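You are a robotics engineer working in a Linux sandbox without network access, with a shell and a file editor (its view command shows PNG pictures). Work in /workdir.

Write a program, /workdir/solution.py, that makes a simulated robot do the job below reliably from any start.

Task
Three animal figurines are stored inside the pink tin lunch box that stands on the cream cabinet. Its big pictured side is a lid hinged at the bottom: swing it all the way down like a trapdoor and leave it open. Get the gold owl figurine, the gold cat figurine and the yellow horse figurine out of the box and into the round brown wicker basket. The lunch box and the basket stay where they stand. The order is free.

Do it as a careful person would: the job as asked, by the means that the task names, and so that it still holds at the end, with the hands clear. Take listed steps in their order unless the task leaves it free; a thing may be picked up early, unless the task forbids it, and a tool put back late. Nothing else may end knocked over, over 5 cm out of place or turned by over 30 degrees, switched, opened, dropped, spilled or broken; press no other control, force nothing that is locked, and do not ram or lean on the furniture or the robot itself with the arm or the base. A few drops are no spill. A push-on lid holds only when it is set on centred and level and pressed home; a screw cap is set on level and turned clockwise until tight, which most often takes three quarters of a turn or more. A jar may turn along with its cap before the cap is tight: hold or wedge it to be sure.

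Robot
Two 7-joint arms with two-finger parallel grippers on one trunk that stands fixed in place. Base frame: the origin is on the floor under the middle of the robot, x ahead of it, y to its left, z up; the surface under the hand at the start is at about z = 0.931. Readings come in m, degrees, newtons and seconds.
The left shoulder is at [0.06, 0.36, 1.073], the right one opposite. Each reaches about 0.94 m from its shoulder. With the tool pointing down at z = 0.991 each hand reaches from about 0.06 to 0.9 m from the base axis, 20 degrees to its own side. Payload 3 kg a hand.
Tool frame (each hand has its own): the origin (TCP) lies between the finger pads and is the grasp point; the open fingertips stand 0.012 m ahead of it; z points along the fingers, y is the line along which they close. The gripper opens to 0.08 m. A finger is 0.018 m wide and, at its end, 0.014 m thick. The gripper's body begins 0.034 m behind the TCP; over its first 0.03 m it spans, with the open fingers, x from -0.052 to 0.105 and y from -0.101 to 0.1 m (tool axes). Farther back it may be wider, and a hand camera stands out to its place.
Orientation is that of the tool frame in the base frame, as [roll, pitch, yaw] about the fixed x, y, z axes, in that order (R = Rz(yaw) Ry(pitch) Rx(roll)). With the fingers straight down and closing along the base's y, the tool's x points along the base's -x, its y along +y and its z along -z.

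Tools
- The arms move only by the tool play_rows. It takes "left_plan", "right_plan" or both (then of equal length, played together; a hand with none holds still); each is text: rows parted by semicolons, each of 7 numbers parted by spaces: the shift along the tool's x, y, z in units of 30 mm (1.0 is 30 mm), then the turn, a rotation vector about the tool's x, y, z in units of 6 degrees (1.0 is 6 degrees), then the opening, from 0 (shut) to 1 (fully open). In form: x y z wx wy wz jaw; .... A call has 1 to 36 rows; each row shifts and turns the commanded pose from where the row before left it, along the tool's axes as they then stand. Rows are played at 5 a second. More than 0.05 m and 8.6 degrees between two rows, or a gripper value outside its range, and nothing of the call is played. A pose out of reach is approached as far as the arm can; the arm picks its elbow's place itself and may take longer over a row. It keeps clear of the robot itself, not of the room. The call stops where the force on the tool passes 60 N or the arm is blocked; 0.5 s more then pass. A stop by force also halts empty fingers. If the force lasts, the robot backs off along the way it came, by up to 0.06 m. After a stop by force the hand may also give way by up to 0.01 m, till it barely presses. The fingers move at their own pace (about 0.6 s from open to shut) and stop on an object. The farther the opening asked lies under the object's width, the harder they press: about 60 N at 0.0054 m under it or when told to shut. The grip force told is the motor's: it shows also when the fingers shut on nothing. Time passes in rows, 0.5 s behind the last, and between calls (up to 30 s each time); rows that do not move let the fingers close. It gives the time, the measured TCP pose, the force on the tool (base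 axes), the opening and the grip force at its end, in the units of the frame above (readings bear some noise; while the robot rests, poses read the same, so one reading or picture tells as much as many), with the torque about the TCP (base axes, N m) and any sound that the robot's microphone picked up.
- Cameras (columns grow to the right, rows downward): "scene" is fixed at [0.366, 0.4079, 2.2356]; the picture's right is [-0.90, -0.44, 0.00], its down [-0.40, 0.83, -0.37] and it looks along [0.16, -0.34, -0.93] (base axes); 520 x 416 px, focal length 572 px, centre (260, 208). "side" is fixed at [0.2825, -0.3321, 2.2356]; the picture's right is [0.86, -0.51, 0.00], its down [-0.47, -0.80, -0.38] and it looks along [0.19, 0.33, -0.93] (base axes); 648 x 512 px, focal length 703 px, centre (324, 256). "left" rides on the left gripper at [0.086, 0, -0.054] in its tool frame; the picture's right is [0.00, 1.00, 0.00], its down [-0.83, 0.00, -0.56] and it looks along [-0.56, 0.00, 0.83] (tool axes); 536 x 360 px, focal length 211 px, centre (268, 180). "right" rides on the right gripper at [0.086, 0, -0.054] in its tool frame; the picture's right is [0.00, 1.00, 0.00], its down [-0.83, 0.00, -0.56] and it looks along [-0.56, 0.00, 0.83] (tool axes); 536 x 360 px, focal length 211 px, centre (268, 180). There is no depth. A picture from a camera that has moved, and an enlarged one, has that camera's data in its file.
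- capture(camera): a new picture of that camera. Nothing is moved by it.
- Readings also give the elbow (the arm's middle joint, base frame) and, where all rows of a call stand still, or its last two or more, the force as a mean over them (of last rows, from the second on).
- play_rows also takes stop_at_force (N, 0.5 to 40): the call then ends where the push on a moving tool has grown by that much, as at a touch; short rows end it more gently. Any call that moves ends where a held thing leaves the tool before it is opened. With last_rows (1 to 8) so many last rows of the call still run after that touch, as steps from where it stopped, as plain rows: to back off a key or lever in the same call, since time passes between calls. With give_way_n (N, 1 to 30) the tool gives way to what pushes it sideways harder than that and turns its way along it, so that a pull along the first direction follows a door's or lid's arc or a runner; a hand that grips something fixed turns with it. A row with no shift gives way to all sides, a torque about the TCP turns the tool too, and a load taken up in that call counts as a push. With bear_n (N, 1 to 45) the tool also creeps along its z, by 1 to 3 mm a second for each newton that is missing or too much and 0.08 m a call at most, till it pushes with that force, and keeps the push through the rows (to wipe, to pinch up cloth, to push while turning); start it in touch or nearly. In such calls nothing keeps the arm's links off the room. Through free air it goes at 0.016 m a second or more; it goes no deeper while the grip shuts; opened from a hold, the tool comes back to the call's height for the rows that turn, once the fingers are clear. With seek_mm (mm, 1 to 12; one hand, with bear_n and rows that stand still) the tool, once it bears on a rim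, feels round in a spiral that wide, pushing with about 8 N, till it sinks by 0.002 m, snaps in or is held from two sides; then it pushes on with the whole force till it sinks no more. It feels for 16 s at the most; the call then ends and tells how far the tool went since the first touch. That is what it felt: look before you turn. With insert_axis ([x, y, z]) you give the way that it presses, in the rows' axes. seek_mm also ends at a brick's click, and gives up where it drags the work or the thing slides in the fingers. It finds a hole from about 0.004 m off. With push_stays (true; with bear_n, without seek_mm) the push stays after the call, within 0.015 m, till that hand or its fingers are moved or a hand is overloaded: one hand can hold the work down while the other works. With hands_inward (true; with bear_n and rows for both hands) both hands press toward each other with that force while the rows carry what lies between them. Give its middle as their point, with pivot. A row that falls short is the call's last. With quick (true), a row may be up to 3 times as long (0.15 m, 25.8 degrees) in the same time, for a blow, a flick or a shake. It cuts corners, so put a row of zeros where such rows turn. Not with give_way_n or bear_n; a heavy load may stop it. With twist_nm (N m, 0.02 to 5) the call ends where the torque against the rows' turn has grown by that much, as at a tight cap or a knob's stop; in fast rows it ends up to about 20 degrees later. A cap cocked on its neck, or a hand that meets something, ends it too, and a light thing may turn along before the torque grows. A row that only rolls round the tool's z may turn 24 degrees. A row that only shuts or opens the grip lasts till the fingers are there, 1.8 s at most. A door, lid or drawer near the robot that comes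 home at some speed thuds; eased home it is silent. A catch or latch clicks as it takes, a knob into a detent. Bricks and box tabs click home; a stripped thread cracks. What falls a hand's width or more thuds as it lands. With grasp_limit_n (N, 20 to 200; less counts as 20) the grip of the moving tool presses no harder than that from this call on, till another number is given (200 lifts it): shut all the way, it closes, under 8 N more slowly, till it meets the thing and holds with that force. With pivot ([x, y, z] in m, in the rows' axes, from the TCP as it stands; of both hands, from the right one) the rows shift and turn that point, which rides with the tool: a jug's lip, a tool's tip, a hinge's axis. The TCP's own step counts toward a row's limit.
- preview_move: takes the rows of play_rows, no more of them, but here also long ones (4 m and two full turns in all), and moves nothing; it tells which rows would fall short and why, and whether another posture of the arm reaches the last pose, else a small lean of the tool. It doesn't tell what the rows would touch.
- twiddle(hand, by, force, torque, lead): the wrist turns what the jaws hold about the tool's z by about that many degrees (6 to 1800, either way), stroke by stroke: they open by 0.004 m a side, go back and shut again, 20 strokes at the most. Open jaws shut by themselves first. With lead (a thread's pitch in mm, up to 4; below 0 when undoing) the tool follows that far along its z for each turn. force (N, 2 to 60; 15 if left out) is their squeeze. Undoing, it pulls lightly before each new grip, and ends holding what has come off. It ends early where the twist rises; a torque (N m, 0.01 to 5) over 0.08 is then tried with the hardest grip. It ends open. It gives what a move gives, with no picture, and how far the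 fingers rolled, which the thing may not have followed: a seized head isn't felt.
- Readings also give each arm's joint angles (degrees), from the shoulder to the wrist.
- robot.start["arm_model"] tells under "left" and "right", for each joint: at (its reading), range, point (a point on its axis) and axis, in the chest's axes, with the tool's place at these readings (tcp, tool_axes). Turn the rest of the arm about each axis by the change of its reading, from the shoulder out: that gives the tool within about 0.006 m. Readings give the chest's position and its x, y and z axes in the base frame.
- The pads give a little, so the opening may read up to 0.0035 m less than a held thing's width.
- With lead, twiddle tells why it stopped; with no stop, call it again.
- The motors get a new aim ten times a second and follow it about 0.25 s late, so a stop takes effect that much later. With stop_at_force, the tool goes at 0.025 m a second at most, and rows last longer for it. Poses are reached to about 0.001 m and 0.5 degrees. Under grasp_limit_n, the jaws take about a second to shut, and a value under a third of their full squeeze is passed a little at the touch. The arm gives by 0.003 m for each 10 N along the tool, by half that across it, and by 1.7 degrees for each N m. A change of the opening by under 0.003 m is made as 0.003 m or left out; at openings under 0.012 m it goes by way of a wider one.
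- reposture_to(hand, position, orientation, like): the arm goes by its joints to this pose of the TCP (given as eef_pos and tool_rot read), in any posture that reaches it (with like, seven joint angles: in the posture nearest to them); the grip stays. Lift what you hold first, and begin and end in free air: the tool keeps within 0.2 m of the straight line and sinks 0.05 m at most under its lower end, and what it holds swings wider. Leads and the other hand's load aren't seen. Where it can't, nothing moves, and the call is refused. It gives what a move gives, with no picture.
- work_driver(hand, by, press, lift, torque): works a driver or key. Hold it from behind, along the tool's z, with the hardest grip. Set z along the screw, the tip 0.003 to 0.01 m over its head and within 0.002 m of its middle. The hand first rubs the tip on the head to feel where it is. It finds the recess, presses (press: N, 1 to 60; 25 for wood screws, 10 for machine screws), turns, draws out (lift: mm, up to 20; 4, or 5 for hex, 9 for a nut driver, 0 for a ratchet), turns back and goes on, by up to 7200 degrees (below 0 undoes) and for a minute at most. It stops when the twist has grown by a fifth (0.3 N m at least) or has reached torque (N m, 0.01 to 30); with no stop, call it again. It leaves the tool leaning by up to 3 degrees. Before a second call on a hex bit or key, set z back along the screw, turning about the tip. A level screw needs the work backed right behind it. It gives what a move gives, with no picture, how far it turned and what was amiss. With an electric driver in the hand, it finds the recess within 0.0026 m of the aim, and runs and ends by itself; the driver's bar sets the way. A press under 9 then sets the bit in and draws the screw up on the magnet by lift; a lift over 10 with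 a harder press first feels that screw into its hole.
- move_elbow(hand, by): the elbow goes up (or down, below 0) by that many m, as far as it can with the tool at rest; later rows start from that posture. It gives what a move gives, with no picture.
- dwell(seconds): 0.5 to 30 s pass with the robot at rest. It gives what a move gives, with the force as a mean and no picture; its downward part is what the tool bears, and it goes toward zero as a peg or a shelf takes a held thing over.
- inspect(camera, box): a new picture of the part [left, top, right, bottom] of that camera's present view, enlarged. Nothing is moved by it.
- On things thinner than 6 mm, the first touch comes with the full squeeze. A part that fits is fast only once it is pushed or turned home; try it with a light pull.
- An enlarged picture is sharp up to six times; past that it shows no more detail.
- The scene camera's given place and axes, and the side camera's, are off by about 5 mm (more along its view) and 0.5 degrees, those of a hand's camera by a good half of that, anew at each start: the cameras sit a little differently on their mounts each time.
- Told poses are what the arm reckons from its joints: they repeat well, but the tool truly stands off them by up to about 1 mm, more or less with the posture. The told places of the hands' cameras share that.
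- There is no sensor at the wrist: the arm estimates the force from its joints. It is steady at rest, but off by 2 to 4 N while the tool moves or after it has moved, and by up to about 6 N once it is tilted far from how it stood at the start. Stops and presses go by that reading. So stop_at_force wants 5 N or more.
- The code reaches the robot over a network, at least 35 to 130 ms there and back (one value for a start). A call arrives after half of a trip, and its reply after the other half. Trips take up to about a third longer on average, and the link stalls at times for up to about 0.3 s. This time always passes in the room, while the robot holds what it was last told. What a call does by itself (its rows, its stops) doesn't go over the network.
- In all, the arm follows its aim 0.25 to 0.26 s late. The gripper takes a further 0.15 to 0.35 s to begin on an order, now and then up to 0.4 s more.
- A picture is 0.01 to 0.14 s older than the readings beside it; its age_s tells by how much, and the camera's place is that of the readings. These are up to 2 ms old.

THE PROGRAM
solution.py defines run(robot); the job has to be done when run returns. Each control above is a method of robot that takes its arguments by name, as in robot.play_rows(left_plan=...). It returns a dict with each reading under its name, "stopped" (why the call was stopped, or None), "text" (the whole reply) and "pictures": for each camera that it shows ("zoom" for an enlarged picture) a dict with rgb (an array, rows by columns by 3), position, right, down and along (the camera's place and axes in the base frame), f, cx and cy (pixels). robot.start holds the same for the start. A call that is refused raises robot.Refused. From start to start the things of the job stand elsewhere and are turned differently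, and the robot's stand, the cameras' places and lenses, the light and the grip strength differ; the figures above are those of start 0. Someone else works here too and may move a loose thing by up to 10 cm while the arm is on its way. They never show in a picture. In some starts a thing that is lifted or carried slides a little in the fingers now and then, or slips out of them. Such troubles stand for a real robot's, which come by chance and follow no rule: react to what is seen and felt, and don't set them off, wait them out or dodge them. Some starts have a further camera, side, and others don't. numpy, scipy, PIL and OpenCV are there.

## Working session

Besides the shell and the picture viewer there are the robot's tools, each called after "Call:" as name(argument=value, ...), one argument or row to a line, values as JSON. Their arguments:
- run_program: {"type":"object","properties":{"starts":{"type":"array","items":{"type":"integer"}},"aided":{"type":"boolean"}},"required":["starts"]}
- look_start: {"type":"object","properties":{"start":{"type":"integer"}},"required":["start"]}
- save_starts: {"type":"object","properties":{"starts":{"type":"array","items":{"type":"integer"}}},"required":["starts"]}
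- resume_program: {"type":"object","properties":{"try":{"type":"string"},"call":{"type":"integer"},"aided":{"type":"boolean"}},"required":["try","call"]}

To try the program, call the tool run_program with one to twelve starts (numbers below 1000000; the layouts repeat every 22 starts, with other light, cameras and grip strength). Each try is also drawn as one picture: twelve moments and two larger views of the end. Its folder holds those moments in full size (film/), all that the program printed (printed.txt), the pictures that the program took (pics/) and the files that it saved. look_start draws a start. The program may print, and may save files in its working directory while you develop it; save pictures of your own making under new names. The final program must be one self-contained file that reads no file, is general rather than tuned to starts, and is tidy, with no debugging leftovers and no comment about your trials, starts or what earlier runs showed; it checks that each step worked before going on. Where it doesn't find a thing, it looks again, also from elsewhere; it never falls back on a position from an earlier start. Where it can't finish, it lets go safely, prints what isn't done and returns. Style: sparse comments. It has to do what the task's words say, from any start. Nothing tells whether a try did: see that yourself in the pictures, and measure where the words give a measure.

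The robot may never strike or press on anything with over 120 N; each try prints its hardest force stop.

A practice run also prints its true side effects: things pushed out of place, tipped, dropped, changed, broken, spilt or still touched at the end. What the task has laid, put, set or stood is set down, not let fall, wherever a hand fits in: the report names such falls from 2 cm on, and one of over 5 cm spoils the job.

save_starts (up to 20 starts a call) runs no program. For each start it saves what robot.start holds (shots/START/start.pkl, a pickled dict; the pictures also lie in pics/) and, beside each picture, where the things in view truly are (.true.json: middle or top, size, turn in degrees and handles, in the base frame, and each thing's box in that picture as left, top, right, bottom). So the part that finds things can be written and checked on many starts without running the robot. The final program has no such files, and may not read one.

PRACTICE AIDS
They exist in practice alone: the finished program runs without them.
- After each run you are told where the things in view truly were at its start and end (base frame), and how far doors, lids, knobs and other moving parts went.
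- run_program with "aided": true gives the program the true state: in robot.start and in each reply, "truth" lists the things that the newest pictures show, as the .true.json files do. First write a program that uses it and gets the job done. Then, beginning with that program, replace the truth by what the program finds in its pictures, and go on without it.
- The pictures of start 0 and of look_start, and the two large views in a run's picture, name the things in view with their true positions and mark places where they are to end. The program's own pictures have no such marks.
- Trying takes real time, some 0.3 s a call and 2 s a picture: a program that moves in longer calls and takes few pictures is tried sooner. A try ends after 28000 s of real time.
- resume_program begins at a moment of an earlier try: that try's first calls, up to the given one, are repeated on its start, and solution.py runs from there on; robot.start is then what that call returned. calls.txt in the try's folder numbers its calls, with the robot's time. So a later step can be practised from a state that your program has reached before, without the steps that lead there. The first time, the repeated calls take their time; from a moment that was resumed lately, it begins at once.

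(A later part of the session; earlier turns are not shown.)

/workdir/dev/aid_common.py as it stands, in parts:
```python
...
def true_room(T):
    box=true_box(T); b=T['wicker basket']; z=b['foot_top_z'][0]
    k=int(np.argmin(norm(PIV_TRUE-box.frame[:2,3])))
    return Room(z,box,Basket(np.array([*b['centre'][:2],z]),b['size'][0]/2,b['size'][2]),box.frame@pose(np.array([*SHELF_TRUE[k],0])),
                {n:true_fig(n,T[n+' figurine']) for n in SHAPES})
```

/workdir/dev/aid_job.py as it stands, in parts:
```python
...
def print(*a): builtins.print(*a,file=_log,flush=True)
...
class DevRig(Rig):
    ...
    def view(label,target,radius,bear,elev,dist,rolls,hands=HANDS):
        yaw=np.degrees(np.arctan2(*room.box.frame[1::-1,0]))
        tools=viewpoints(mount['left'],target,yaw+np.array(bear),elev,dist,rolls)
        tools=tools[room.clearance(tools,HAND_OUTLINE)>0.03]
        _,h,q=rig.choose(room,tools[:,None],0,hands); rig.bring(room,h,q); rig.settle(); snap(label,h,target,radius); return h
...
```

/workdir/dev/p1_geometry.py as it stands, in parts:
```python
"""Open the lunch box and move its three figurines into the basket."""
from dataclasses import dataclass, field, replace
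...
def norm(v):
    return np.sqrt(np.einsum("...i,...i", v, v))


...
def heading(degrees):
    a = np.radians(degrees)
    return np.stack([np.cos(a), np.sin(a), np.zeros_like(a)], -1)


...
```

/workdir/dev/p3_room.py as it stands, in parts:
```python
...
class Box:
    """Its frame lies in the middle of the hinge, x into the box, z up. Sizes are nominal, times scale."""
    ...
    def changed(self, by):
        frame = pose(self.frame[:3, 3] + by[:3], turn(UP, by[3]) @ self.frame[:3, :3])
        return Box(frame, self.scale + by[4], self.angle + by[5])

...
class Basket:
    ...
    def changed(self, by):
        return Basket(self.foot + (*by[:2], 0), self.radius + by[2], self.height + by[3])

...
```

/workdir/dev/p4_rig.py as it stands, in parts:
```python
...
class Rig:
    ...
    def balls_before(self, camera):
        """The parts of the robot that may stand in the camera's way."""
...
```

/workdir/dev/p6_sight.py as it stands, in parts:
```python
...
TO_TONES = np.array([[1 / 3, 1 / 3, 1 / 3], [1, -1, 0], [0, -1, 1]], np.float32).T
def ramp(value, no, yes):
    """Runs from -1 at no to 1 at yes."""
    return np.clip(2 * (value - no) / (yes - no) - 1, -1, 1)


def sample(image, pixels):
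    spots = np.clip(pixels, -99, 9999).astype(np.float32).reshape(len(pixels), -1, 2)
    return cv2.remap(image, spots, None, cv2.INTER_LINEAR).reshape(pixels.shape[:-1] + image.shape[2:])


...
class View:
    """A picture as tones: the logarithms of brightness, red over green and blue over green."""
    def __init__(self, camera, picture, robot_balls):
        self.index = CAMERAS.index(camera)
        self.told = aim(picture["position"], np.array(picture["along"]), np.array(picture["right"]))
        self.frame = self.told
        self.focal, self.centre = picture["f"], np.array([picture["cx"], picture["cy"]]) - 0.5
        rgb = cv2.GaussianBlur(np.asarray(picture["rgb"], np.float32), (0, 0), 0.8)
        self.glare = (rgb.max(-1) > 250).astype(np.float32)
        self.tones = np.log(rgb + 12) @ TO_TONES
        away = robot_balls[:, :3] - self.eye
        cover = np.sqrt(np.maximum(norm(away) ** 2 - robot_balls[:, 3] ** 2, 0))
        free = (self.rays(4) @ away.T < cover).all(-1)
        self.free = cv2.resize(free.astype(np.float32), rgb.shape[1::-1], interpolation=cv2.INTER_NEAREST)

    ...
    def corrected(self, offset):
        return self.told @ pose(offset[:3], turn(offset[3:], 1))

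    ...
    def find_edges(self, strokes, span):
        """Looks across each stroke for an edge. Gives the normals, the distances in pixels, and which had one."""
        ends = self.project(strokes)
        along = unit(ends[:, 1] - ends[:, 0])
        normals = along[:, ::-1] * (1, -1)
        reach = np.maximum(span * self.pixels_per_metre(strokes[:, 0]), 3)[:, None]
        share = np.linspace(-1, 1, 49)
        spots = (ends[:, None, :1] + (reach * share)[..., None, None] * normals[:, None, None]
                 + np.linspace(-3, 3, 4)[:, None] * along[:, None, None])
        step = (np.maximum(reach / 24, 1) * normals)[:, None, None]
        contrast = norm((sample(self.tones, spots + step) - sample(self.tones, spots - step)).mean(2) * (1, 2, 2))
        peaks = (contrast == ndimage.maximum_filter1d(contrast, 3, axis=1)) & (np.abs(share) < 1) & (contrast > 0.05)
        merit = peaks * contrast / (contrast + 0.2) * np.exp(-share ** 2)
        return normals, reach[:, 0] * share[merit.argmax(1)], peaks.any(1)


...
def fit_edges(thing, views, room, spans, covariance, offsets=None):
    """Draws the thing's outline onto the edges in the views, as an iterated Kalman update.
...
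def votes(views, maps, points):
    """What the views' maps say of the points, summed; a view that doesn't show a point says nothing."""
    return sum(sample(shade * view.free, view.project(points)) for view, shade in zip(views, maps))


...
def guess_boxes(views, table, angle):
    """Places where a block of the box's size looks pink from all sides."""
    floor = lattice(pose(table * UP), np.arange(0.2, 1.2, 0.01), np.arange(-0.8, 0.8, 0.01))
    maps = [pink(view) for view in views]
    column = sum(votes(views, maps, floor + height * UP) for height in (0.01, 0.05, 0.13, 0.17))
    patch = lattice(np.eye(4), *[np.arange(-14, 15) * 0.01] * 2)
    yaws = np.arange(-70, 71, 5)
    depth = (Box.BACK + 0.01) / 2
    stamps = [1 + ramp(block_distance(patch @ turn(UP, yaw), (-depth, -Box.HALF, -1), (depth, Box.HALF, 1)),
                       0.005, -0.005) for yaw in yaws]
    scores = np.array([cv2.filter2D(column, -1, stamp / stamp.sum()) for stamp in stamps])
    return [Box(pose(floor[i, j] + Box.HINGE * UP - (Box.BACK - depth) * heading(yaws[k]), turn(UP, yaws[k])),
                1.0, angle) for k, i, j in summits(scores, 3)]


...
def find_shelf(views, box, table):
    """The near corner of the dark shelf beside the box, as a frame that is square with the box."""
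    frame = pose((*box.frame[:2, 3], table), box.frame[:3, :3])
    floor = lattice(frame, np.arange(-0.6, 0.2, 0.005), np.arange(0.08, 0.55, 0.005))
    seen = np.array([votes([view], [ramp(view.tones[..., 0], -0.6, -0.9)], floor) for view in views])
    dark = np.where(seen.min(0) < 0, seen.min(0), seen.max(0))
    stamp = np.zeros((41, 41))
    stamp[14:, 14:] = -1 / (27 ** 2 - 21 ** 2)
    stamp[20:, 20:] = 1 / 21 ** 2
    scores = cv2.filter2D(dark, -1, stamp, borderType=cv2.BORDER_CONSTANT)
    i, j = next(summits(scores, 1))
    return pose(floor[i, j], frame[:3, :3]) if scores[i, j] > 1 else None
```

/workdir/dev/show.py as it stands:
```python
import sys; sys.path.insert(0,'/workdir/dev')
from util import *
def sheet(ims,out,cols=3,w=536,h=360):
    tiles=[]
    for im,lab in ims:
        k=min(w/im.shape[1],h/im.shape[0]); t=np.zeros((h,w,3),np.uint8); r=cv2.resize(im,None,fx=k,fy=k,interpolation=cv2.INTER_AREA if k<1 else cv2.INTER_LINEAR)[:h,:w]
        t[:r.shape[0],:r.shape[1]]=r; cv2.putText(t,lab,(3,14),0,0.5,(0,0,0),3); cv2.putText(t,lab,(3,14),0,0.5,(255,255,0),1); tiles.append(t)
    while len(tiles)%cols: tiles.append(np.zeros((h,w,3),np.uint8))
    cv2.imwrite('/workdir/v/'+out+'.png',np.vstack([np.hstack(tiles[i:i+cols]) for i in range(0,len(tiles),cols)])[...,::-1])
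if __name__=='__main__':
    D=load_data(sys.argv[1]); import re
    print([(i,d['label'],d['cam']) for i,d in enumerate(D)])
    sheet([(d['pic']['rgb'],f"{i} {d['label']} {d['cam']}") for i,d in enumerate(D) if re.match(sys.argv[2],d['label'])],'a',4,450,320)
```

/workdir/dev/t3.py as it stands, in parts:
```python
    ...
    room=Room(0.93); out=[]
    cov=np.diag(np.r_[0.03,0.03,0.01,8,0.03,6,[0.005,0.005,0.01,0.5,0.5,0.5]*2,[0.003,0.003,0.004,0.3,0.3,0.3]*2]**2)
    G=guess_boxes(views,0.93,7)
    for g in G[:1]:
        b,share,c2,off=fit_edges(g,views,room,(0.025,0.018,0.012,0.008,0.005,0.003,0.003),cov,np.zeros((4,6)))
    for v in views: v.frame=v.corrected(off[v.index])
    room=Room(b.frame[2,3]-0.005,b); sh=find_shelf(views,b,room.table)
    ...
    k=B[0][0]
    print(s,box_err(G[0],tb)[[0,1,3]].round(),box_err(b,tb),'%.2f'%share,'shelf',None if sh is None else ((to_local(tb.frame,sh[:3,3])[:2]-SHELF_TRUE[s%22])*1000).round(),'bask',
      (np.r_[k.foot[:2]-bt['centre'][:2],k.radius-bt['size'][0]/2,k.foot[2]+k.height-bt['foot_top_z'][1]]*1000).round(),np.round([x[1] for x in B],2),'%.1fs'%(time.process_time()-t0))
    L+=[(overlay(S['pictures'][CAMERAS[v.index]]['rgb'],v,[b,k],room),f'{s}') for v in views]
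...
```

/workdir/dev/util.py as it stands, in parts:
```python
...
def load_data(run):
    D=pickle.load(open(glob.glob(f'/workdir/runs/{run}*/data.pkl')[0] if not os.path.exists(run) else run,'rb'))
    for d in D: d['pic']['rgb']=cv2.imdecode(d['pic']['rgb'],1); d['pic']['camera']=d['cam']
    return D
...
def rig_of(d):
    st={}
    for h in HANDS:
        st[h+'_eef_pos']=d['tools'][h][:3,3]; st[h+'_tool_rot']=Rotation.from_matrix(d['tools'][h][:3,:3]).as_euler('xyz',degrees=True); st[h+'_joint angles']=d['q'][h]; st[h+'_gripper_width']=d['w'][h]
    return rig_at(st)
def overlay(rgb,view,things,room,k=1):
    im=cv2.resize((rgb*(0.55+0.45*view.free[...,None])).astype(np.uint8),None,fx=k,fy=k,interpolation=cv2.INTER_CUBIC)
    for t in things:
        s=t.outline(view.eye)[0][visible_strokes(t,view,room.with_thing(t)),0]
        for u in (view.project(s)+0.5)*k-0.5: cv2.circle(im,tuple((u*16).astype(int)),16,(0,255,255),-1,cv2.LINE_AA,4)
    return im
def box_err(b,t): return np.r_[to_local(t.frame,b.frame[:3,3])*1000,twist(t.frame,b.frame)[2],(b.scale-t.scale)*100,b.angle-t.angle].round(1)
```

View /workdir/v/a.png

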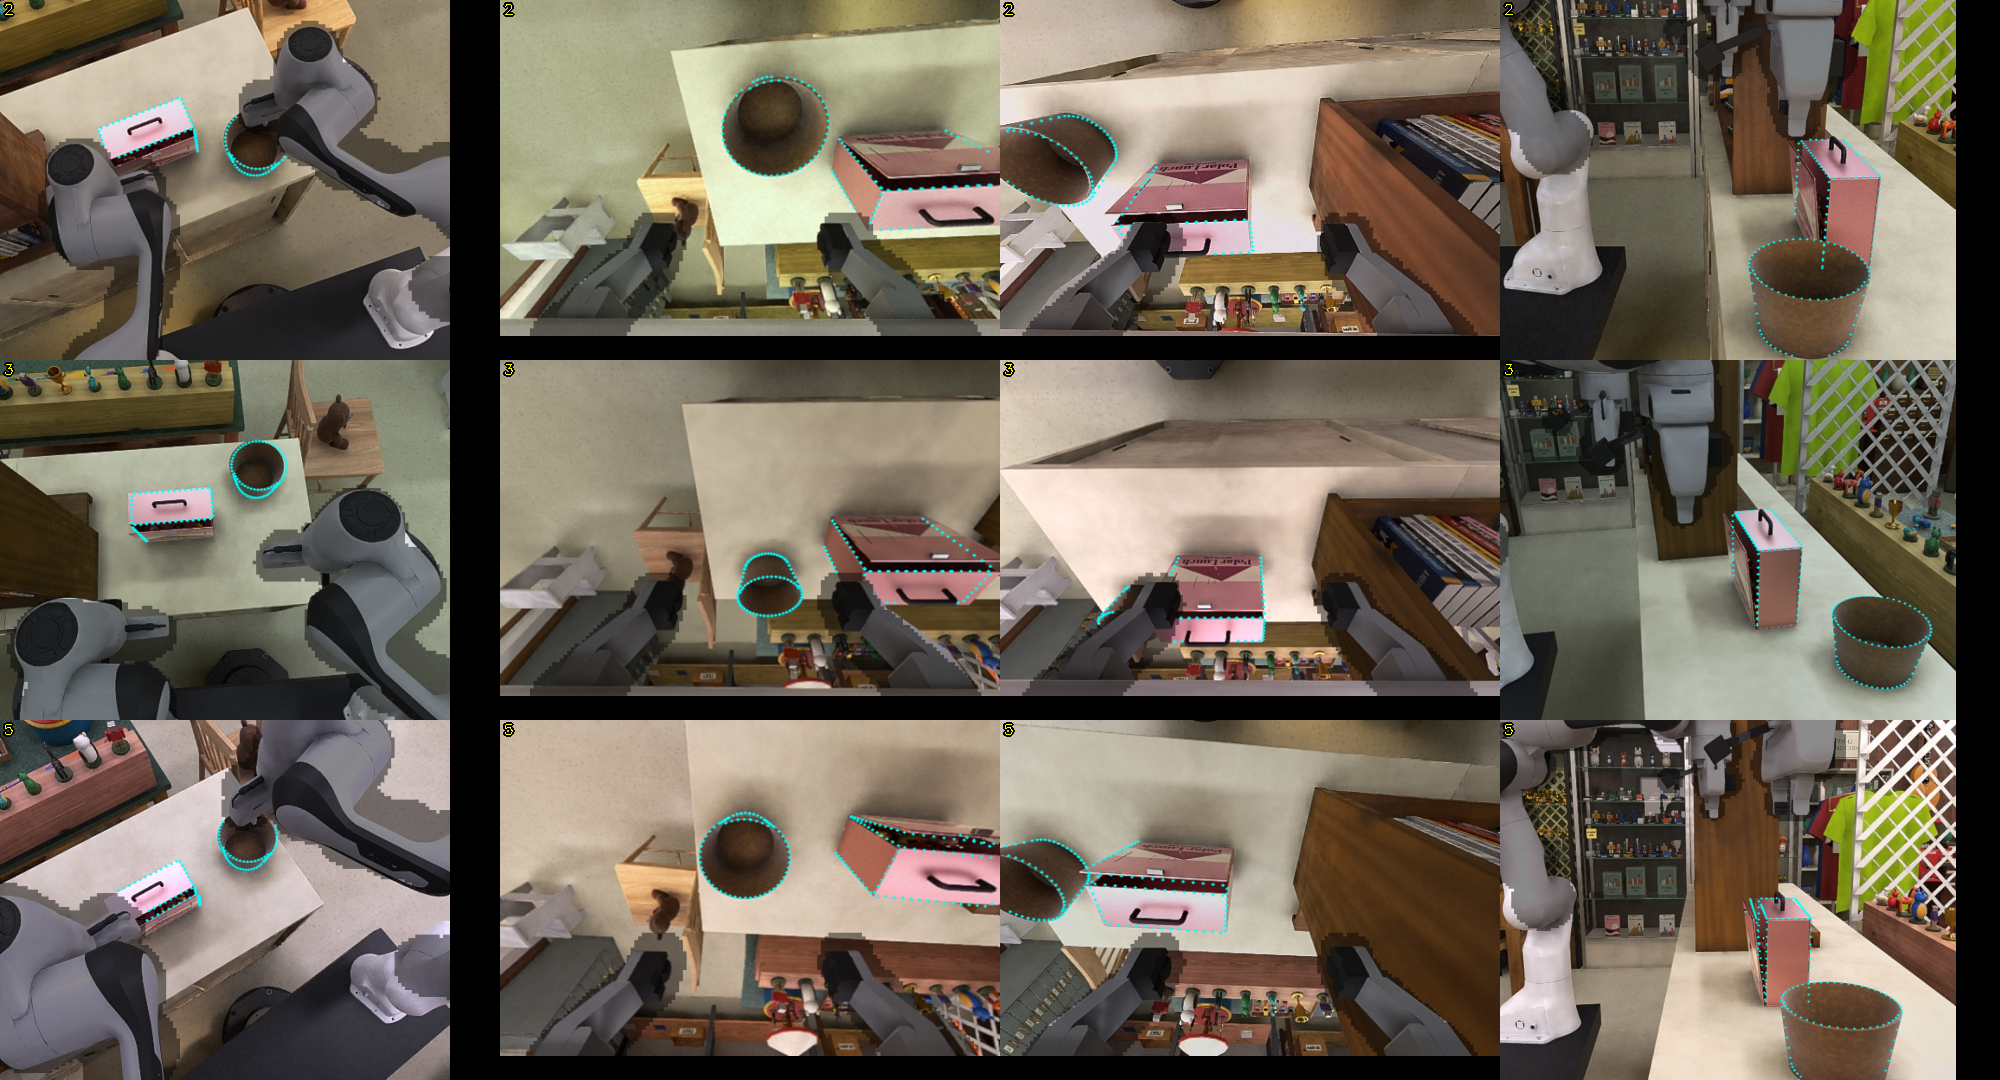

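```bash
cd /workdir && export OMP_NUM_THREADS=1 && python - <<'E'
p='/workdir/dev/p6_sight.py'; s=open(p).read()
s=s.replace("depth = (Box.BACK + 0.01) / 2","depth = (Box.BACK + 0.01) / 2").replace("- (Box.BACK - depth) * heading(yaws[k])","- depth * heading(yaws[k])")
s=s.replace('''    seen = np.array([votes([view], [ramp(view.tones[..., 0], -0.6, -0.9)], floor) for view in views])
''','''    seen = np.array([votes([view], [ramp(view.tones @ (1, -3, 0), -0.6, -1)], floor) for view in views])
''')
open(p,'w').write(s)
p='/workdir/dev/t3.py'; s=open(p).read()
s=s.replace('''        b,share,c2,off=fit_edges(g,views,room,(0.025,0.018,0.012,0.008,0.005,0.003,0.003),cov,np.zeros((4,6)))
''','''        R=[fit_edges(g.changed(np.array([0,0,0,yaw,0,0])),views,room,(0.025,0.018,0.012,0.008),np.diag([0.03,0.03,0.01,8,0.01,0.01])**2)[:2] for yaw in (0,-7,7)]
        g=max(R,key=lambda r:r[1])[0]
        R2=[fit_edges(replace(g,angle=a),views,room,(0.008,0.005,0.003,0.003),cov,np.zeros((4,6))) for a in (5,8,12,16,20,88)]
        b,share,c2,off=max([r for r in R2 if r[0].angle>2.5],key=lambda r:r[1]); info=np.round([r[1] for r in R],2),[(round(r[0].angle),round(float(r[1]),2)) for r in R2]
''').replace("box_err(G[0],tb)[[0,1,3]].round(),","").replace(",np.round([x[1] for x in B],2),'%.1fs'%(time.process_time()-t0))",",np.round([x[1] for x in B],2),*(info if len(sys.argv)<8 else ()))").replace("0.03,6,[","0.03,2,[")
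open(p,'w').write(s)
E
python dev/t3.py 2 3 5 17; (python dev/t3.py $(seq 0 19) > /tmp/o1 & python dev/t3.py $(seq 20 39) > /tmp/o2; wait; cat /tmp/o1 /tmp/o2)
```

```text
2 [ 5.5 -0.5 -9.7 -0.1  1.1  1.7] 0.80 shelf [19. 15.] bask [ 1.  0. -1. -1.] [0.61 0.26] [0.5  0.41 0.52] [(7, 0.66), (7, 0.71), (9, 0.8), (14, 0.54), (19, 0.6), (89, 0.49)]
3 [12.8  7.8 -6.8 -2.6 -2.3  0.5] 0.59 shelf [18. 17.] bask [ 7.  5.  0. -4.] [0.67 0.31] [0.38 0.34 0.27] [(6, 0.43), (8, 0.59), (11, 0.52), (15, 0.42), (20, 0.41), (88, 0.4)]
5 [-0.8 -2.1 -0.7 -0.2 -0.5 -0.2] 0.86 shelf [4. 7.] bask [-0. -3. -1.  2.] [0.9  0.27] [0.48 0.34 0.5 ] [(7, 0.86), (7, 0.84), (11, 0.69), (15, 0.65), (19, 0.66), (88, 0.53)]
17 [ 1.1 -2.9  0.4 -0.2 -0.1 -0.5] 0.84 shelf [12.  6.] bask [ 0. -3. -1.  3.] [0.76 0.29] [0.36 0.36 0.51] [(6, 0.83), (6, 0.84), (10, 0.71), (15, 0.64), (20, 0.62), (88, 0.48)]
0 [-5.9 -1.8  4.1  0.  -0.4 -0.5] 0.92 shelf [11.  0.] bask [-6.  1. -2.  8.] [0.94 0.21]
1 [ 0.3  2.5 -3.5  0.2  0.2 -0.4] 0.90 shelf [12.  7.] bask [ 0.  1. -1. -0.] [0.83 0.33]
2 [ 5.5 -0.5 -9.7 -0.1  1.1  1.7] 0.80 shelf [19. 15.] bask [ 1.  0. -1. -1.] [0.61 0.26]
3 [12.8  7.8 -6.8 -2.6 -2.3  0.5] 0.59 shelf [18. 17.] bask [ 7.  5.  0. -4.] [0.67 0.31]
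4 [-3.5  1.  -2.5  0.5  0.2 -0.6] 0.88 shelf [ 5. -1.] bask [-4.  1. -2.  1.] [0.89 0.21]
5 [-0.8 -2.1 -0.7 -0.2 -0.5 -0.2] 0.86 shelf [4. 7.] bask [-0. -3. -1.  2.] [0.9  0.27]
6 [-4.2 -5.2  3.1  0.1 -0.3 -0.2] 0.88 shelf [ 9. -0.] bask [-2. -4. -1.  5.] [0.69 0.22]
7 [-2.6 -3.2 -4.  -0.3  0.4 -0.3] 0.84 shelf [10.  8.] bask [-4. -1. -2. -2.] [0.76 0.26]
8 [-3.8 -0.   0.6 -0.3 -1.5 -0.2] 0.90 shelf [13. 16.] bask [-6.  1. -1.  5.] [0.68 0.28]
9 [-2.9  0.9  2.3 -0.2  0.3 -0.4] 0.86 shelf [10.  7.] bask [-3. -1. -1.  5.] [0.8  0.31]
10 [ 2.4 -0.7 -7.7 -0.1  0.9 -0.3] 0.68 shelf [ 5. 56.] bask [-3.  3. -5.  2.] [0.43 0.11]
11 [-4.1 -3.5  2.1 -0.6  0.9 -0.7] 0.75 shelf [6. 2.] bask [-7. -2. -2.  6.] [0.7  0.32]
12 [ 1.4 -1.8 -5.3 -0.2  0.9 -0.5] 0.89 shelf [-3. -2.] bask [ 0. -3. -1. -2.] [0.86 0.23]
13 [-1.4  2.2  3.2 -0.1 -0.2 -0.5] 0.91 shelf [17.  4.] bask [-1.  4. -1.  2.] [0.78 0.38]
14 [ 3.7  0.5 -0.4 -0.4  0.4 -0.1] 0.90 shelf [17.  1.] bask [ 3. -0. -1.  1.] [0.8  0.25]
15 [-1.5 -2.4  1.3  0.2 -1.2 -0.3] 0.92 shelf [19. -3.] bask [-1. -3. -1.  4.] [0.85 0.29]
16 [-3.6 -1.   1.3  0.3 -0.2 -0.2] 0.75 shelf [10. 17.] bask [-3.  0. -2.  3.] [0.67 0.32]
17 [ 1.1 -2.9  0.4 -0.2 -0.1 -0.5] 0.84 shelf [12.  6.] bask [ 0. -3. -1.  3.] [0.76 0.29]
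18 [-0.1 -2.   0.6  0.1  0.3 -0.1] 0.88 shelf [9. 1.] bask [ 1. -1. -0.  0.] [0.57 0.24]
19 [-4.2  1.  -1.3 -0.   0.7 -0.5] 0.92 shelf [5. 5.] bask [-2.  3. -1.  0.] [0.86 0.25]
20 [ 1.3 -0.2 -2.7  0.3  0.4 -0.3] 0.85 shelf [13.  4.] bask [ 2. -2.  0. -1.] [0.64 0.22]
21 [-1.5  0.5 -1.5 -0.2  0.3 -0.5] 0.85 shelf [-0. -3.] bask [-2. -0. -1.  0.] [0.82 0.22]
22 [ 2.1 -0.1 -6.4  0.3  0.8 -0.4] 0.76 shelf [13.  6.] bask [ 1. -3. -0. -4.] [0.8  0.38]
23 [-1.7  1.2 -2.1  0.5 -0.8 -0.1] 0.89 shelf [ 9. -1.] bask [ 1.  3. -1. -3.] [0.7  0.28]
24 [10.8 -0.8  0.8 -0.8 -2.8  0.8] 0.67 shelf [17. 11.] bask [ 5.  1. -1.  2.] [0.57 0.35]
25 [ 3.4  1.3 -7.  -0.3  1.3 -0.5] 0.91 shelf [19.  8.] bask [ 5.  1. -1. -4.] [0.88 0.35]
26 [-1.5 -0.2 -1.1  0.3  0.1 -0.1] 0.85 shelf [3. 3.] bask [-2. -1. -1.  1.] [0.84 0.23]
27 [ 1.3  1.6 -8.3 -0.1 -0.8 -0.4] 0.87 shelf [6. 6.] bask [ 3.  1. -1. -5.] [0.78 0.26]
28 [  5.7  -1.  -11.1   0.1   1.9  -0.2] 0.83 shelf [14.  9.] bask [ 3. -5. -1. -1.] [0.8  0.33]
29 [-1.8 -0.4  0.3 -0.5  1.  -0.4] 0.83 shelf [6. 7.] bask [-3. -2. -1.  6.] [0.65 0.32]
30 [-1.7 -0.4 -5.3 -0.7 -0.4 -0.9] 0.82 shelf [7. 8.] bask [-0.  2.  0. -2.] [0.65 0.29]
31 [-2.6 -0.6 -0.2 -0.3 -0.1 -0.6] 0.93 shelf [11.  6.] bask [-3.  0. -1.  2.] [0.84 0.35]
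32 [ 2.6  1.  -5.7 -0.3 -0.3 -1.1] 0.84 shelf [21.  8.] bask [ 5. -1. -0. -5.] [0.63 0.28]
33 [ 11.8  11.7 -15.    0.    2.4   0.1] 0.81 shelf [19. 24.] bask [  8.   4.   2. -11.] [0.68 0.26]
34 [ 1.1  1.4 -4.   0.4  1.  -0.6] 0.75 shelf [-1.  4.] bask [ 2.  1. -1. -1.] [0.72 0.3 ]
35 [ 6.8  7.6 -0.8 -4.8 -1.8  6.6] 0.59 shelf [ 5. 11.] bask [ 1. -0.  1. -4.] [0.49 0.27]
36 [-2.4  0.6  7.5  0.1  0.2 -0.4] 0.77 shelf [14.  4.] bask [ 0.  1. -1.  8.] [0.63 0.28]
37 [-0.2  0.7 -1.3  0.2 -0.5 -0.3] 0.92 shelf [20.  0.] bask [-0. -0. -0.  0.] [0.79 0.29]
38 [-1.5 -2.6 -1.6  0.3  0.4 -0.6] 0.76 shelf [7. 0.] bask [-2. -2. -2. -0.] [0.75 0.26]
39 [ 1.3  0.3 -2.1 -0.3  0.1 -0.5] 0.64 shelf [13.  5.] bask [ 1. -1. -2. -1.] [0.64 0.29]
```

```bash
cd /workdir && export OMP_NUM_THREADS=1 && python dev/t3.py 10 35 33 >/dev/null
```

```text
(no output)
```

View /workdir/v/a.png

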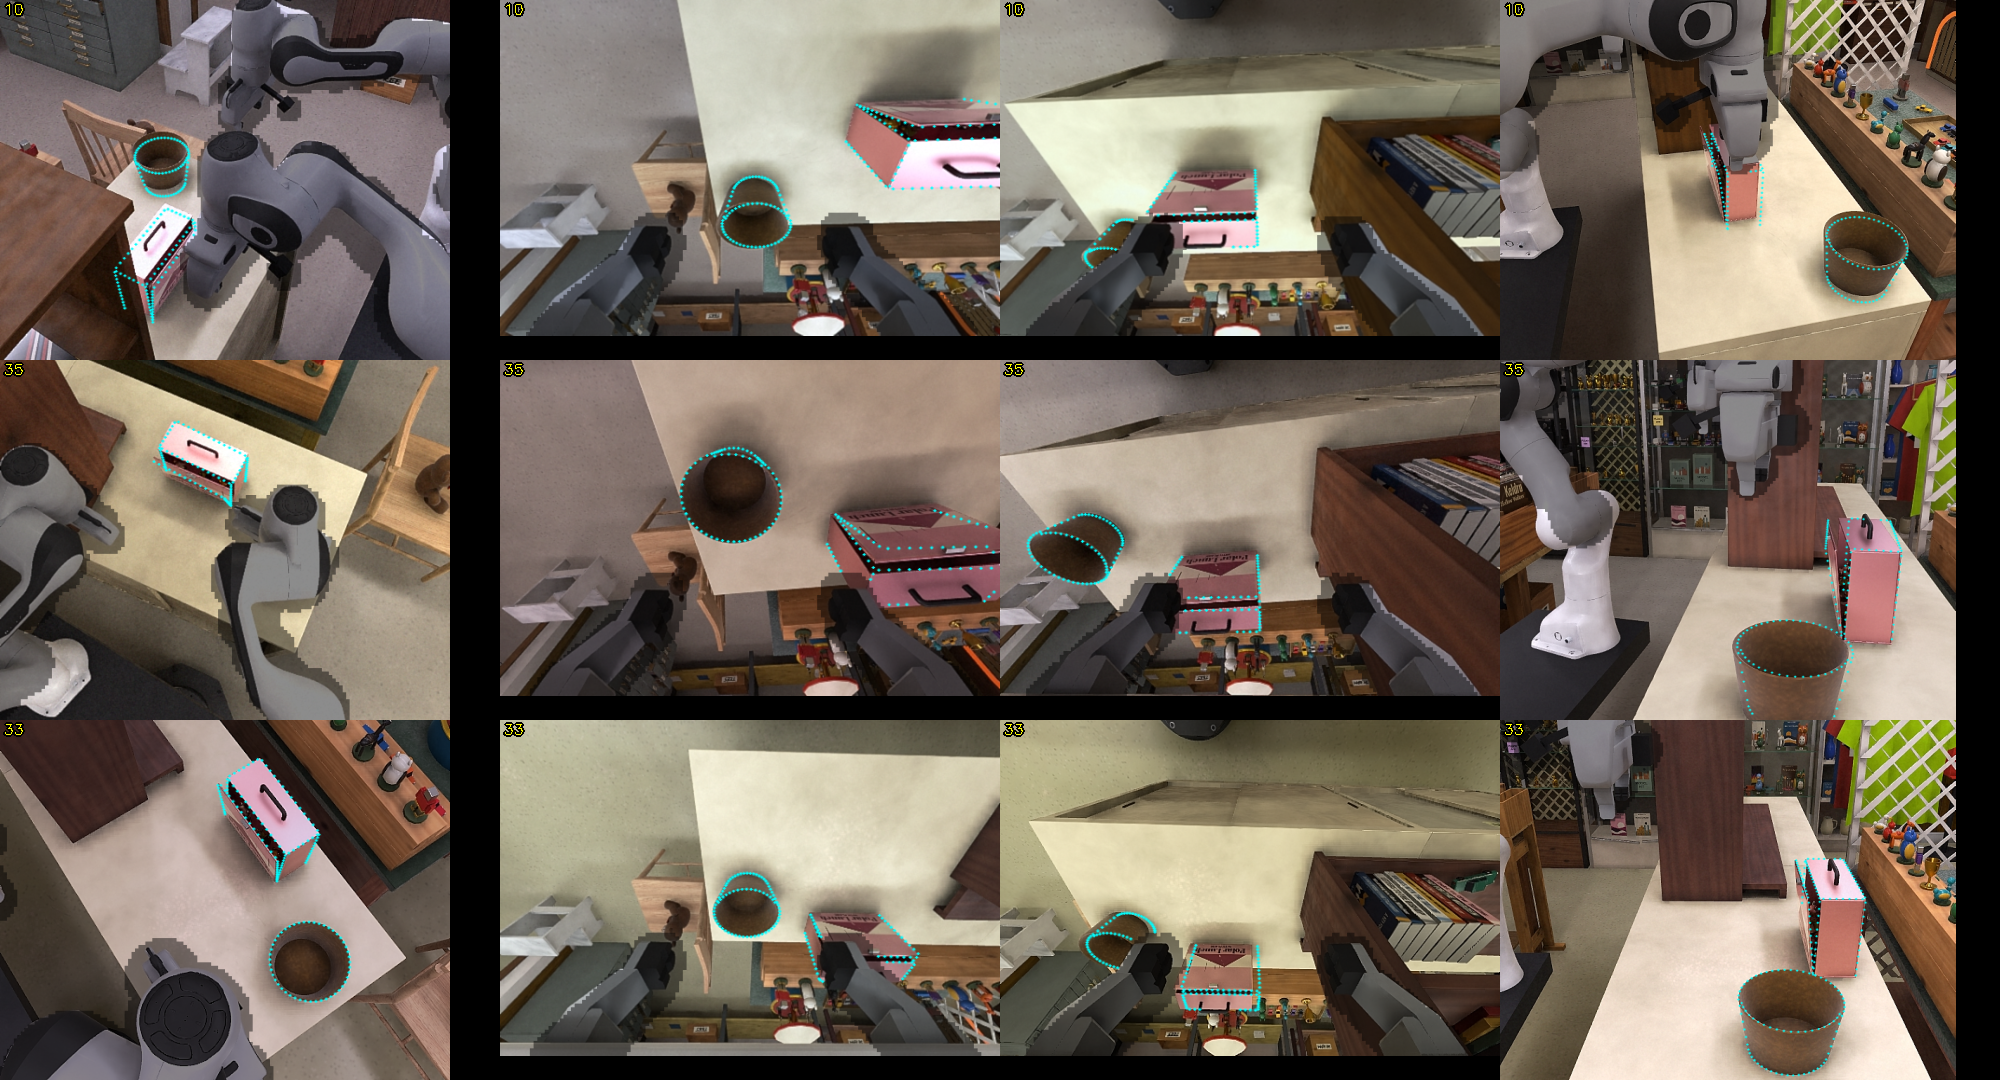

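```bash
cd /workdir && export OMP_NUM_THREADS=1 && cat > dev/t4.py <<'E'
import sys,time,re; sys.path.insert(0,'/workdir/dev')
from show import *
names=['HALF','FRONT','BACK','TOP','LID','WALL','LIDA','LIDB','LHALF']
old=Box.changed
def changed(s,by):
    b=old(s,by)
    for n,d in zip(names,by[6:]): setattr(b,n,getattr(s,n)+d)
    return b
Box.changed=changed
bn=['TAPER','WALL','DROP','LIP']
oldb=Basket.changed
def changedb(s,by):
    b=oldb(s,by)
    for n,d in zip(bn,by[4:]): setattr(b,n,getattr(s,n)+d)
    return b
Basket.changed=changedb
print(names)
CAM=[0.005,0.005,0.01,0.5,0.5,0.5]*2+[0.003,0.003,0.004,0.3,0.3,0.3]*2
OFF={}
for run in ['006_start3']+[f'007_start{s}' for s in (44,49,51,52,56,62,63)]:
    D=load_data(run)
    for pat in ('start|shut|gap','opened|inside|out_readyfull_horse'):
        X=[d for d in D if re.match(pat,d['label'])]
        views=[View(d['cam'],d['pic'],rig_of(d).balls_before(d['cam'])) for d in X]; room=true_room(X[-1]['truth']); tb=room.box
        tb.scale=(X[-1]['truth']['lunch box']['foot_top_z'][1]-room.table)/0.2055
        cov=np.diag(np.r_[0.0007,0.0007,0.0007,0.5,0.0001,0.05,[0.003]*9,CAM]**2)
        b,share,c,off=fit_edges(tb,views,room,(0.006,0.005,0.003,0.002,0.002),cov,np.zeros((4,6)))
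        print(run,pat[:4],'%.2f %.3f'%(share,tb.scale),box_err(b,tb)[:4],np.round([1000*getattr(b,n) for n in names],1),(off[2:]*([1000]*3+[1]*3)).round(1).ravel())
    OFF[run]=off
    X=[d for d in D if re.match('start|shutfull|insidefull|basket',d['label'])]
    views=[View(d['cam'],d['pic'],rig_of(d).balls_before(d['cam'])) for d in X]
    for v in views: v.frame=v.corrected(off[v.index])
    k,share,_,_=fit_edges(room.basket,views,room,(0.006,0.004,0.003,0.002),np.diag([0.003,0.003,0.003,0.003,0.05,0.002,0.002,0.002])**2)
    print('    basket %.2f'%share,(np.r_[k.foot[:2]-room.basket.foot[:2],k.radius-room.basket.radius,k.height-room.basket.height]*1000).round(1),np.round([1000*getattr(k,n) for n in bn],1),round(k.radius,4),round(k.height/k.radius,3))
pickle.dump(OFF,open('/tmp/off.pkl','wb'))
E
python dev/t4.py
```

```text
['HALF', 'FRONT', 'BACK', 'TOP', 'LID', 'WALL', 'LIDA', 'LIDB', 'LHALF']
006_start3 star 0.79 1.027 [-0.1  0.2 -0.1 -0.1] [107.1   1.2  87.5 170.5 171.5   1.4  -1.8   1.5 106.6] [-0.1  0.6 -5.7 -0.  -0.2 -0.1 -2.   0.3  1.5 -0.  -0.2 -0. ]
006_start3 open 0.75 1.027 [ 0.2 -0.1 -0.1  0.1] [106.6   4.5  87.6 170.4 170.3   1.4  -1.8   0.9 106.7] [-0.4  0.6 -5.3 -0.1 -0.1 -0.2 -1.1  0.3 -0.6 -0.  -0.1 -0. ]
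    basket 0.64 [-2.4  1.4 -0.8  2.6] [796.9   3.3   2.5  -1.2] 0.0817 1.171
007_start44 star 0.91 0.998 [ 0.1  0.2 -0.1 -0. ] [106.4   2.7  86.8 170.6 170.4   3.   -0.7   2.3 106.2] [-0.1  1.3 -2.4  0.  -0.2  0.  -1.1 -1.6 -1.   0.  -0.1 -0.2]
007_start44 open 0.80 0.998 [-0.1 -0.5 -0.1  0.2] [103.8   3.3  86.8 171.  174.7   2.4  -3.1   0.9 106.5] [-1.   1.8 -2.3  0.1  0.  -0.1  0.   0.   0.   0.   0.   0. ]
    basket 0.71 [ 0.6  1.2 -1.7 -0.4] [831.6   4.2   2.3  -1.3] 0.0793 1.18
007_start49 star 0.88 0.973 [-0.1  0.4  0.1 -0.1] [106.1   1.6  86.  171.8 172.8   1.4  -1.    1.5 106.5] [-0.5 -0.1  1.2 -0.  -0.1 -0.1  1.1 -1.8  0.3 -0.  -0.2  0. ]
007_start49 open 0.85 0.973 [ 0.3 -0.1  0.  -0.1] [105.2   4.   89.4 170.5 170.7   1.3   0.2   1.  106.5] [ 0.1 -0.8  1.5  0.1 -0.   0.   0.5 -2.4  0.4  0.1 -0.  -0. ]
    basket 0.78 [ 0.8  1.4 -1.2 -0.5] [811.3   4.6  -0.8  -0.2] 0.0813 1.162
007_start51 star 0.88 1.002 [ 0.   0.2  0.1 -0.3] [106.6   0.5  90.1 170.5 173.5   0.5  -0.4   0.2 106.4] [-0.1 -0.9  2.6  0.2 -0.1  0.1 -0.  -0.1  0.   0.  -0.1 -0. ]
007_start51 open 0.78 1.002 [ 0.1  0.  -0.   0.2] [106.6   3.6  87.2 171.3 170.6   2.1  -1.6   1.7 106.5] [ 0.4 -1.5  1.3  0.1 -0.1  0.   0.   0.   0.   0.   0.   0. ]
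    basket 0.69 [-0.1 -0.  -0.4 -0.5] [785.    4.   -1.4  -0.3] 0.0811 1.165
007_start52 star 0.92 1.002 [-0.  -0.  -0.1 -0. ] [107.    1.9  87.5 170.1 171.5   0.5  -1.4   1.5 106.3] [ 0.4  0.5 -3.4 -0.  -0.  -0.1  1.5 -0.9 -1.3  0.   0.1 -0.1]
007_start52 open 0.89 1.002 [0.1 0.2 0.  0. ] [106.    5.2  85.  171.4 170.3   1.6  -2.    2.6 106.2] [-0.3  1.6 -2.4  0.   0.1 -0.1  0.   0.   0.   0.   0.   0. ]
    basket 0.69 [ 1.7  0.3 -1.6 -0.2] [820.8   1.5  -0.1  -1.7] 0.0819 1.158
007_start56 star 0.79 1.007 [ 0.1 -0.  -0.2 -0.1] [106.4   2.6  87.4 169.7 169.7   1.7  -1.    1.7 106.7] [-0.   0.3  0.4  0.1 -0.   0.1  0.8  1.4 -2.9 -0.2 -0.  -0. ]
007_start56 open 0.70 1.007 [ 0.2 -0.3 -0.1 -0. ] [106.4   4.6  87.5 170.3 169.5   2.1  -0.4   0.6 106.3] [-0.3  0.1  0.5  0.1  0.1  0.   0.   0.   0.   0.   0.   0. ]
    basket 0.61 [ 0.7 -0.8 -1.4 -1.5] [829.6   2.   -1.2  -1. ] 0.0791 1.233
007_start62 star 0.92 0.983 [-0.1  0.4 -0.  -0. ] [106.5   2.   86.2 171.3 171.5   3.6  -1.4   1.6 106.6] [ 3.7 -0.1  6.4 -0.1 -0.1  0.2 -1.2  0.4 -1.8 -0.1 -0.1 -0.1]
007_start62 open 0.87 0.983 [ 0.1  0.5  0.  -0.1] [105.2   5.8  84.8 171.  171.4   2.3  -1.    2.4 105.7] [ 2.3  0.4  6.7 -0.  -0.   0.4  0.   0.   0.   0.   0.   0. ]
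    basket 0.71 [ 0.   0.6 -1.5  2.4] [804.5   2.7   1.8  -0.1] 0.081 1.252
007_start63 star 0.82 0.988 [ 0.1  0.3 -0.1  0.2] [107.1   2.6  88.  170.3 170.8   2.3  -0.9   1.6 106.9] [-0.5 -0.3 -0.7  0.  -0.1  0.  -3.6  1.1 -4.2  0.1 -0.2  0. ]
007_start63 open 0.91 0.988 [ 0.1  0.3 -0.   0.1] [106.2   5.6  85.6 171.3 171.1   2.3  -1.4   0.8 106.6] [ 0.   0.   0.   0.   0.   0.  -2.5  0.6 -4.9 -0.  -0.1 -0.1]
    basket 0.83 [-0.1  0.8 -0.6  0.8] [821.5   4.3   1.   -1.4] 0.0789 1.278
```

```bash
cd /workdir && export OMP_NUM_THREADS=1 && python - <<'E'
p='/workdir/dev/p6_sight.py'; s=open(p).read()
s=s.replace('''        self.tones = np.log(rgb + 12) @ TO_TONES
''','''        self.tones, self.plain = np.log(rgb + 12) @ TO_TONES, (rgb + 12) @ TO_TONES
''').replace('''        contrast = norm((sample(self.tones, spots + step) - sample(self.tones, spots - step)).mean(2) * (1, 2, 2))
''','''        ahead, behind = sample(self.plain, spots + step).mean(2), sample(self.plain, spots - step).mean(2)
        contrast = norm((ahead - behind) * (1, 2, 2)) / ahead[..., :1].mean(1).clip(12)
''')
open(p,'w').write(s)
p='/workdir/dev/t4.py'; s=open(p).read()
s=s.replace("CAM=[0.005,0.005,0.01,0.5,0.5,0.5]*2+[0.003,0.003,0.004,0.3,0.3,0.3]*2","CAM=[0.004,0.004,0.008,0.35,0.35,0.35]*2+[0.002,0.002,0.004,0.2,0.2,0.2]*2\nL=[]")
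s=s.replace("    OFF[run]=off\n","    OFF[run]=off\n    if run[-2:] in('62','52'): L+=[(overlay(d['pic']['rgb'],v,[b],room,2),d['label']) for d,v in list(zip(X,views))[:4:1] if d['label']!='inside']\n")+"sheet(L,'a',3,666,500)\n"
open(p,'w').write(s)
E
python dev/t4.py | cut -c1-125
```

```text
['HALF', 'FRONT', 'BACK', 'TOP', 'LID', 'WALL', 'LIDA', 'LIDB', 'LHALF']
006_start3 star 0.83 1.027 [-0.1  0.2 -0.1 -0.2] [106.8   1.6  87.2 170.4 170.8   0.2  -1.5   1.2 106.7] [-0.5  0.4 -5.6 -0.1
006_start3 open 0.85 1.027 [ 0.2  0.1 -0.1  0.1] [106.7   4.8  87.6 170.1 170.2   0.7  -1.8   1.1 106.7] [-0.5  0.9 -5.2 -0. 
    basket 0.69 [-2.5  1.4 -1.1  2.3] [807.7   3.5   1.7  -1.2] 0.0814 1.17
007_start44 star 0.91 0.998 [ 0.1  0.1 -0.1  0. ] [106.5   3.1  87.  170.8 170.4   1.7  -1.2   1.8 106.4] [-0.5  1.6 -3.8 -0.
007_start44 open 0.91 0.998 [-0.1 -0.2 -0.1  0.2] [106.2   5.5  85.5 173.9 174.6   5.1  -5.3   0.2 106.8] [-0.7  1.3 -3.   0.
    basket 0.80 [ 0.1  1.  -1.  -0.3] [827.5   4.5   1.5  -0.8] 0.08 1.172
007_start49 star 0.89 0.973 [-0.1  0.5  0.1 -0.1] [106.    2.1  86.1 172.1 172.7   0.6  -0.9   1.1 106.4] [-0.5  0.3  1.1 -0.
007_start49 open 0.88 0.973 [ 0.2  0.3  0.  -0. ] [105.8   4.   88.8 170.6 170.5   1.1  -0.3   1.7 106.2] [ 0.7 -0.7  3.   0.
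    basket 0.75 [ 1.   1.2 -1.  -0.9] [817.2   4.4  -1.6  -0.3] 0.0815 1.155
007_start51 star 0.84 1.002 [-0.1  0.4 -0.  -0.1] [106.3   0.8  87.5 170.6 171.5  -0.   -0.9   1.  106.5] [ 0.3 -1.2  2.2  0.
007_start51 open 0.87 1.002 [ 0.2  0.2 -0.   0.3] [106.2   4.1  87.  170.5 169.9   1.8  -1.2   1.8 105.9] [ 0.2 -1.8  2.4  0.
    basket 0.77 [ 0.4  0.1 -0.3  2.5] [804.8   3.2   1.6  -0.7] 0.0812 1.201
007_start52 star 0.94 1.002 [-0.  -0.1 -0.1 -0. ] [106.8   2.4  87.1 170.1 171.3   2.   -1.4   1.1 106.5] [ 0.1  0.5 -3.8 -0.
007_start52 open 0.97 1.002 [ 0.2  0.4 -0.1  0. ] [106.4   4.2  87.2 170.4 170.1   0.6  -2.    1.5 106.5] [ 0.1  0.5 -3.5 -0.
    basket 0.76 [ 2.9 -1.6 -0.2 -0.5] [826.5   3.3  -0.   -0.1] 0.0833 1.134
007_start56 star 0.79 1.007 [ 0.1 -0.1 -0.2 -0.1] [106.4   2.5  87.7 169.2 169.4   0.8  -1.    1.3 106.7] [-0.3  0.1  0.6  0.
007_start56 open 0.75 1.007 [ 0.3 -0.3 -0.1  0. ] [106.3   4.9  87.5 170.  169.2   1.9  -0.6   0.7 106.2] [-0.3 -0.1  0.7  0.
    basket 0.60 [-0.  -0.3 -1.6  1.7] [830.4   1.3   1.   -1.4] 0.0789 1.277
007_start62 star 0.92 0.983 [-0.1  0.1 -0.1  0.1] [106.7   1.7  86.3 170.6 171.3   0.6  -1.8   0.9 106.6] [ 3.  -0.1  6.  -0.
007_start62 open 0.91 0.983 [ 0.1  0.4  0.  -0.1] [105.9   5.6  85.3 170.9 171.2   1.5  -1.1   2.2 105.8] [ 2.3  0.2  6.2 -0.
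    basket 0.87 [ 0.5  1.  -1.2  2.5] [806.3   2.7   1.6  -0.2] 0.0813 1.248
007_start63 star 0.82 0.988 [ 0.1  0.4 -0.1  0.1] [106.9   2.8  87.5 170.8 171.    1.4  -0.6   1.2 107.2] [-0.4 -0.1 -1.7 -0.
007_start63 open 0.78 0.988 [ 0.2  0.4 -0.1 -0.1] [106.9   2.8  90.5 171.  171.6   0.8  -1.9   0.1 107.3] [ 0.   0.   0.   0.
    basket 0.73 [-0.4  1.7 -0.6  1.5] [819.    3.9   0.4  -2.2] 0.0789 1.287
```

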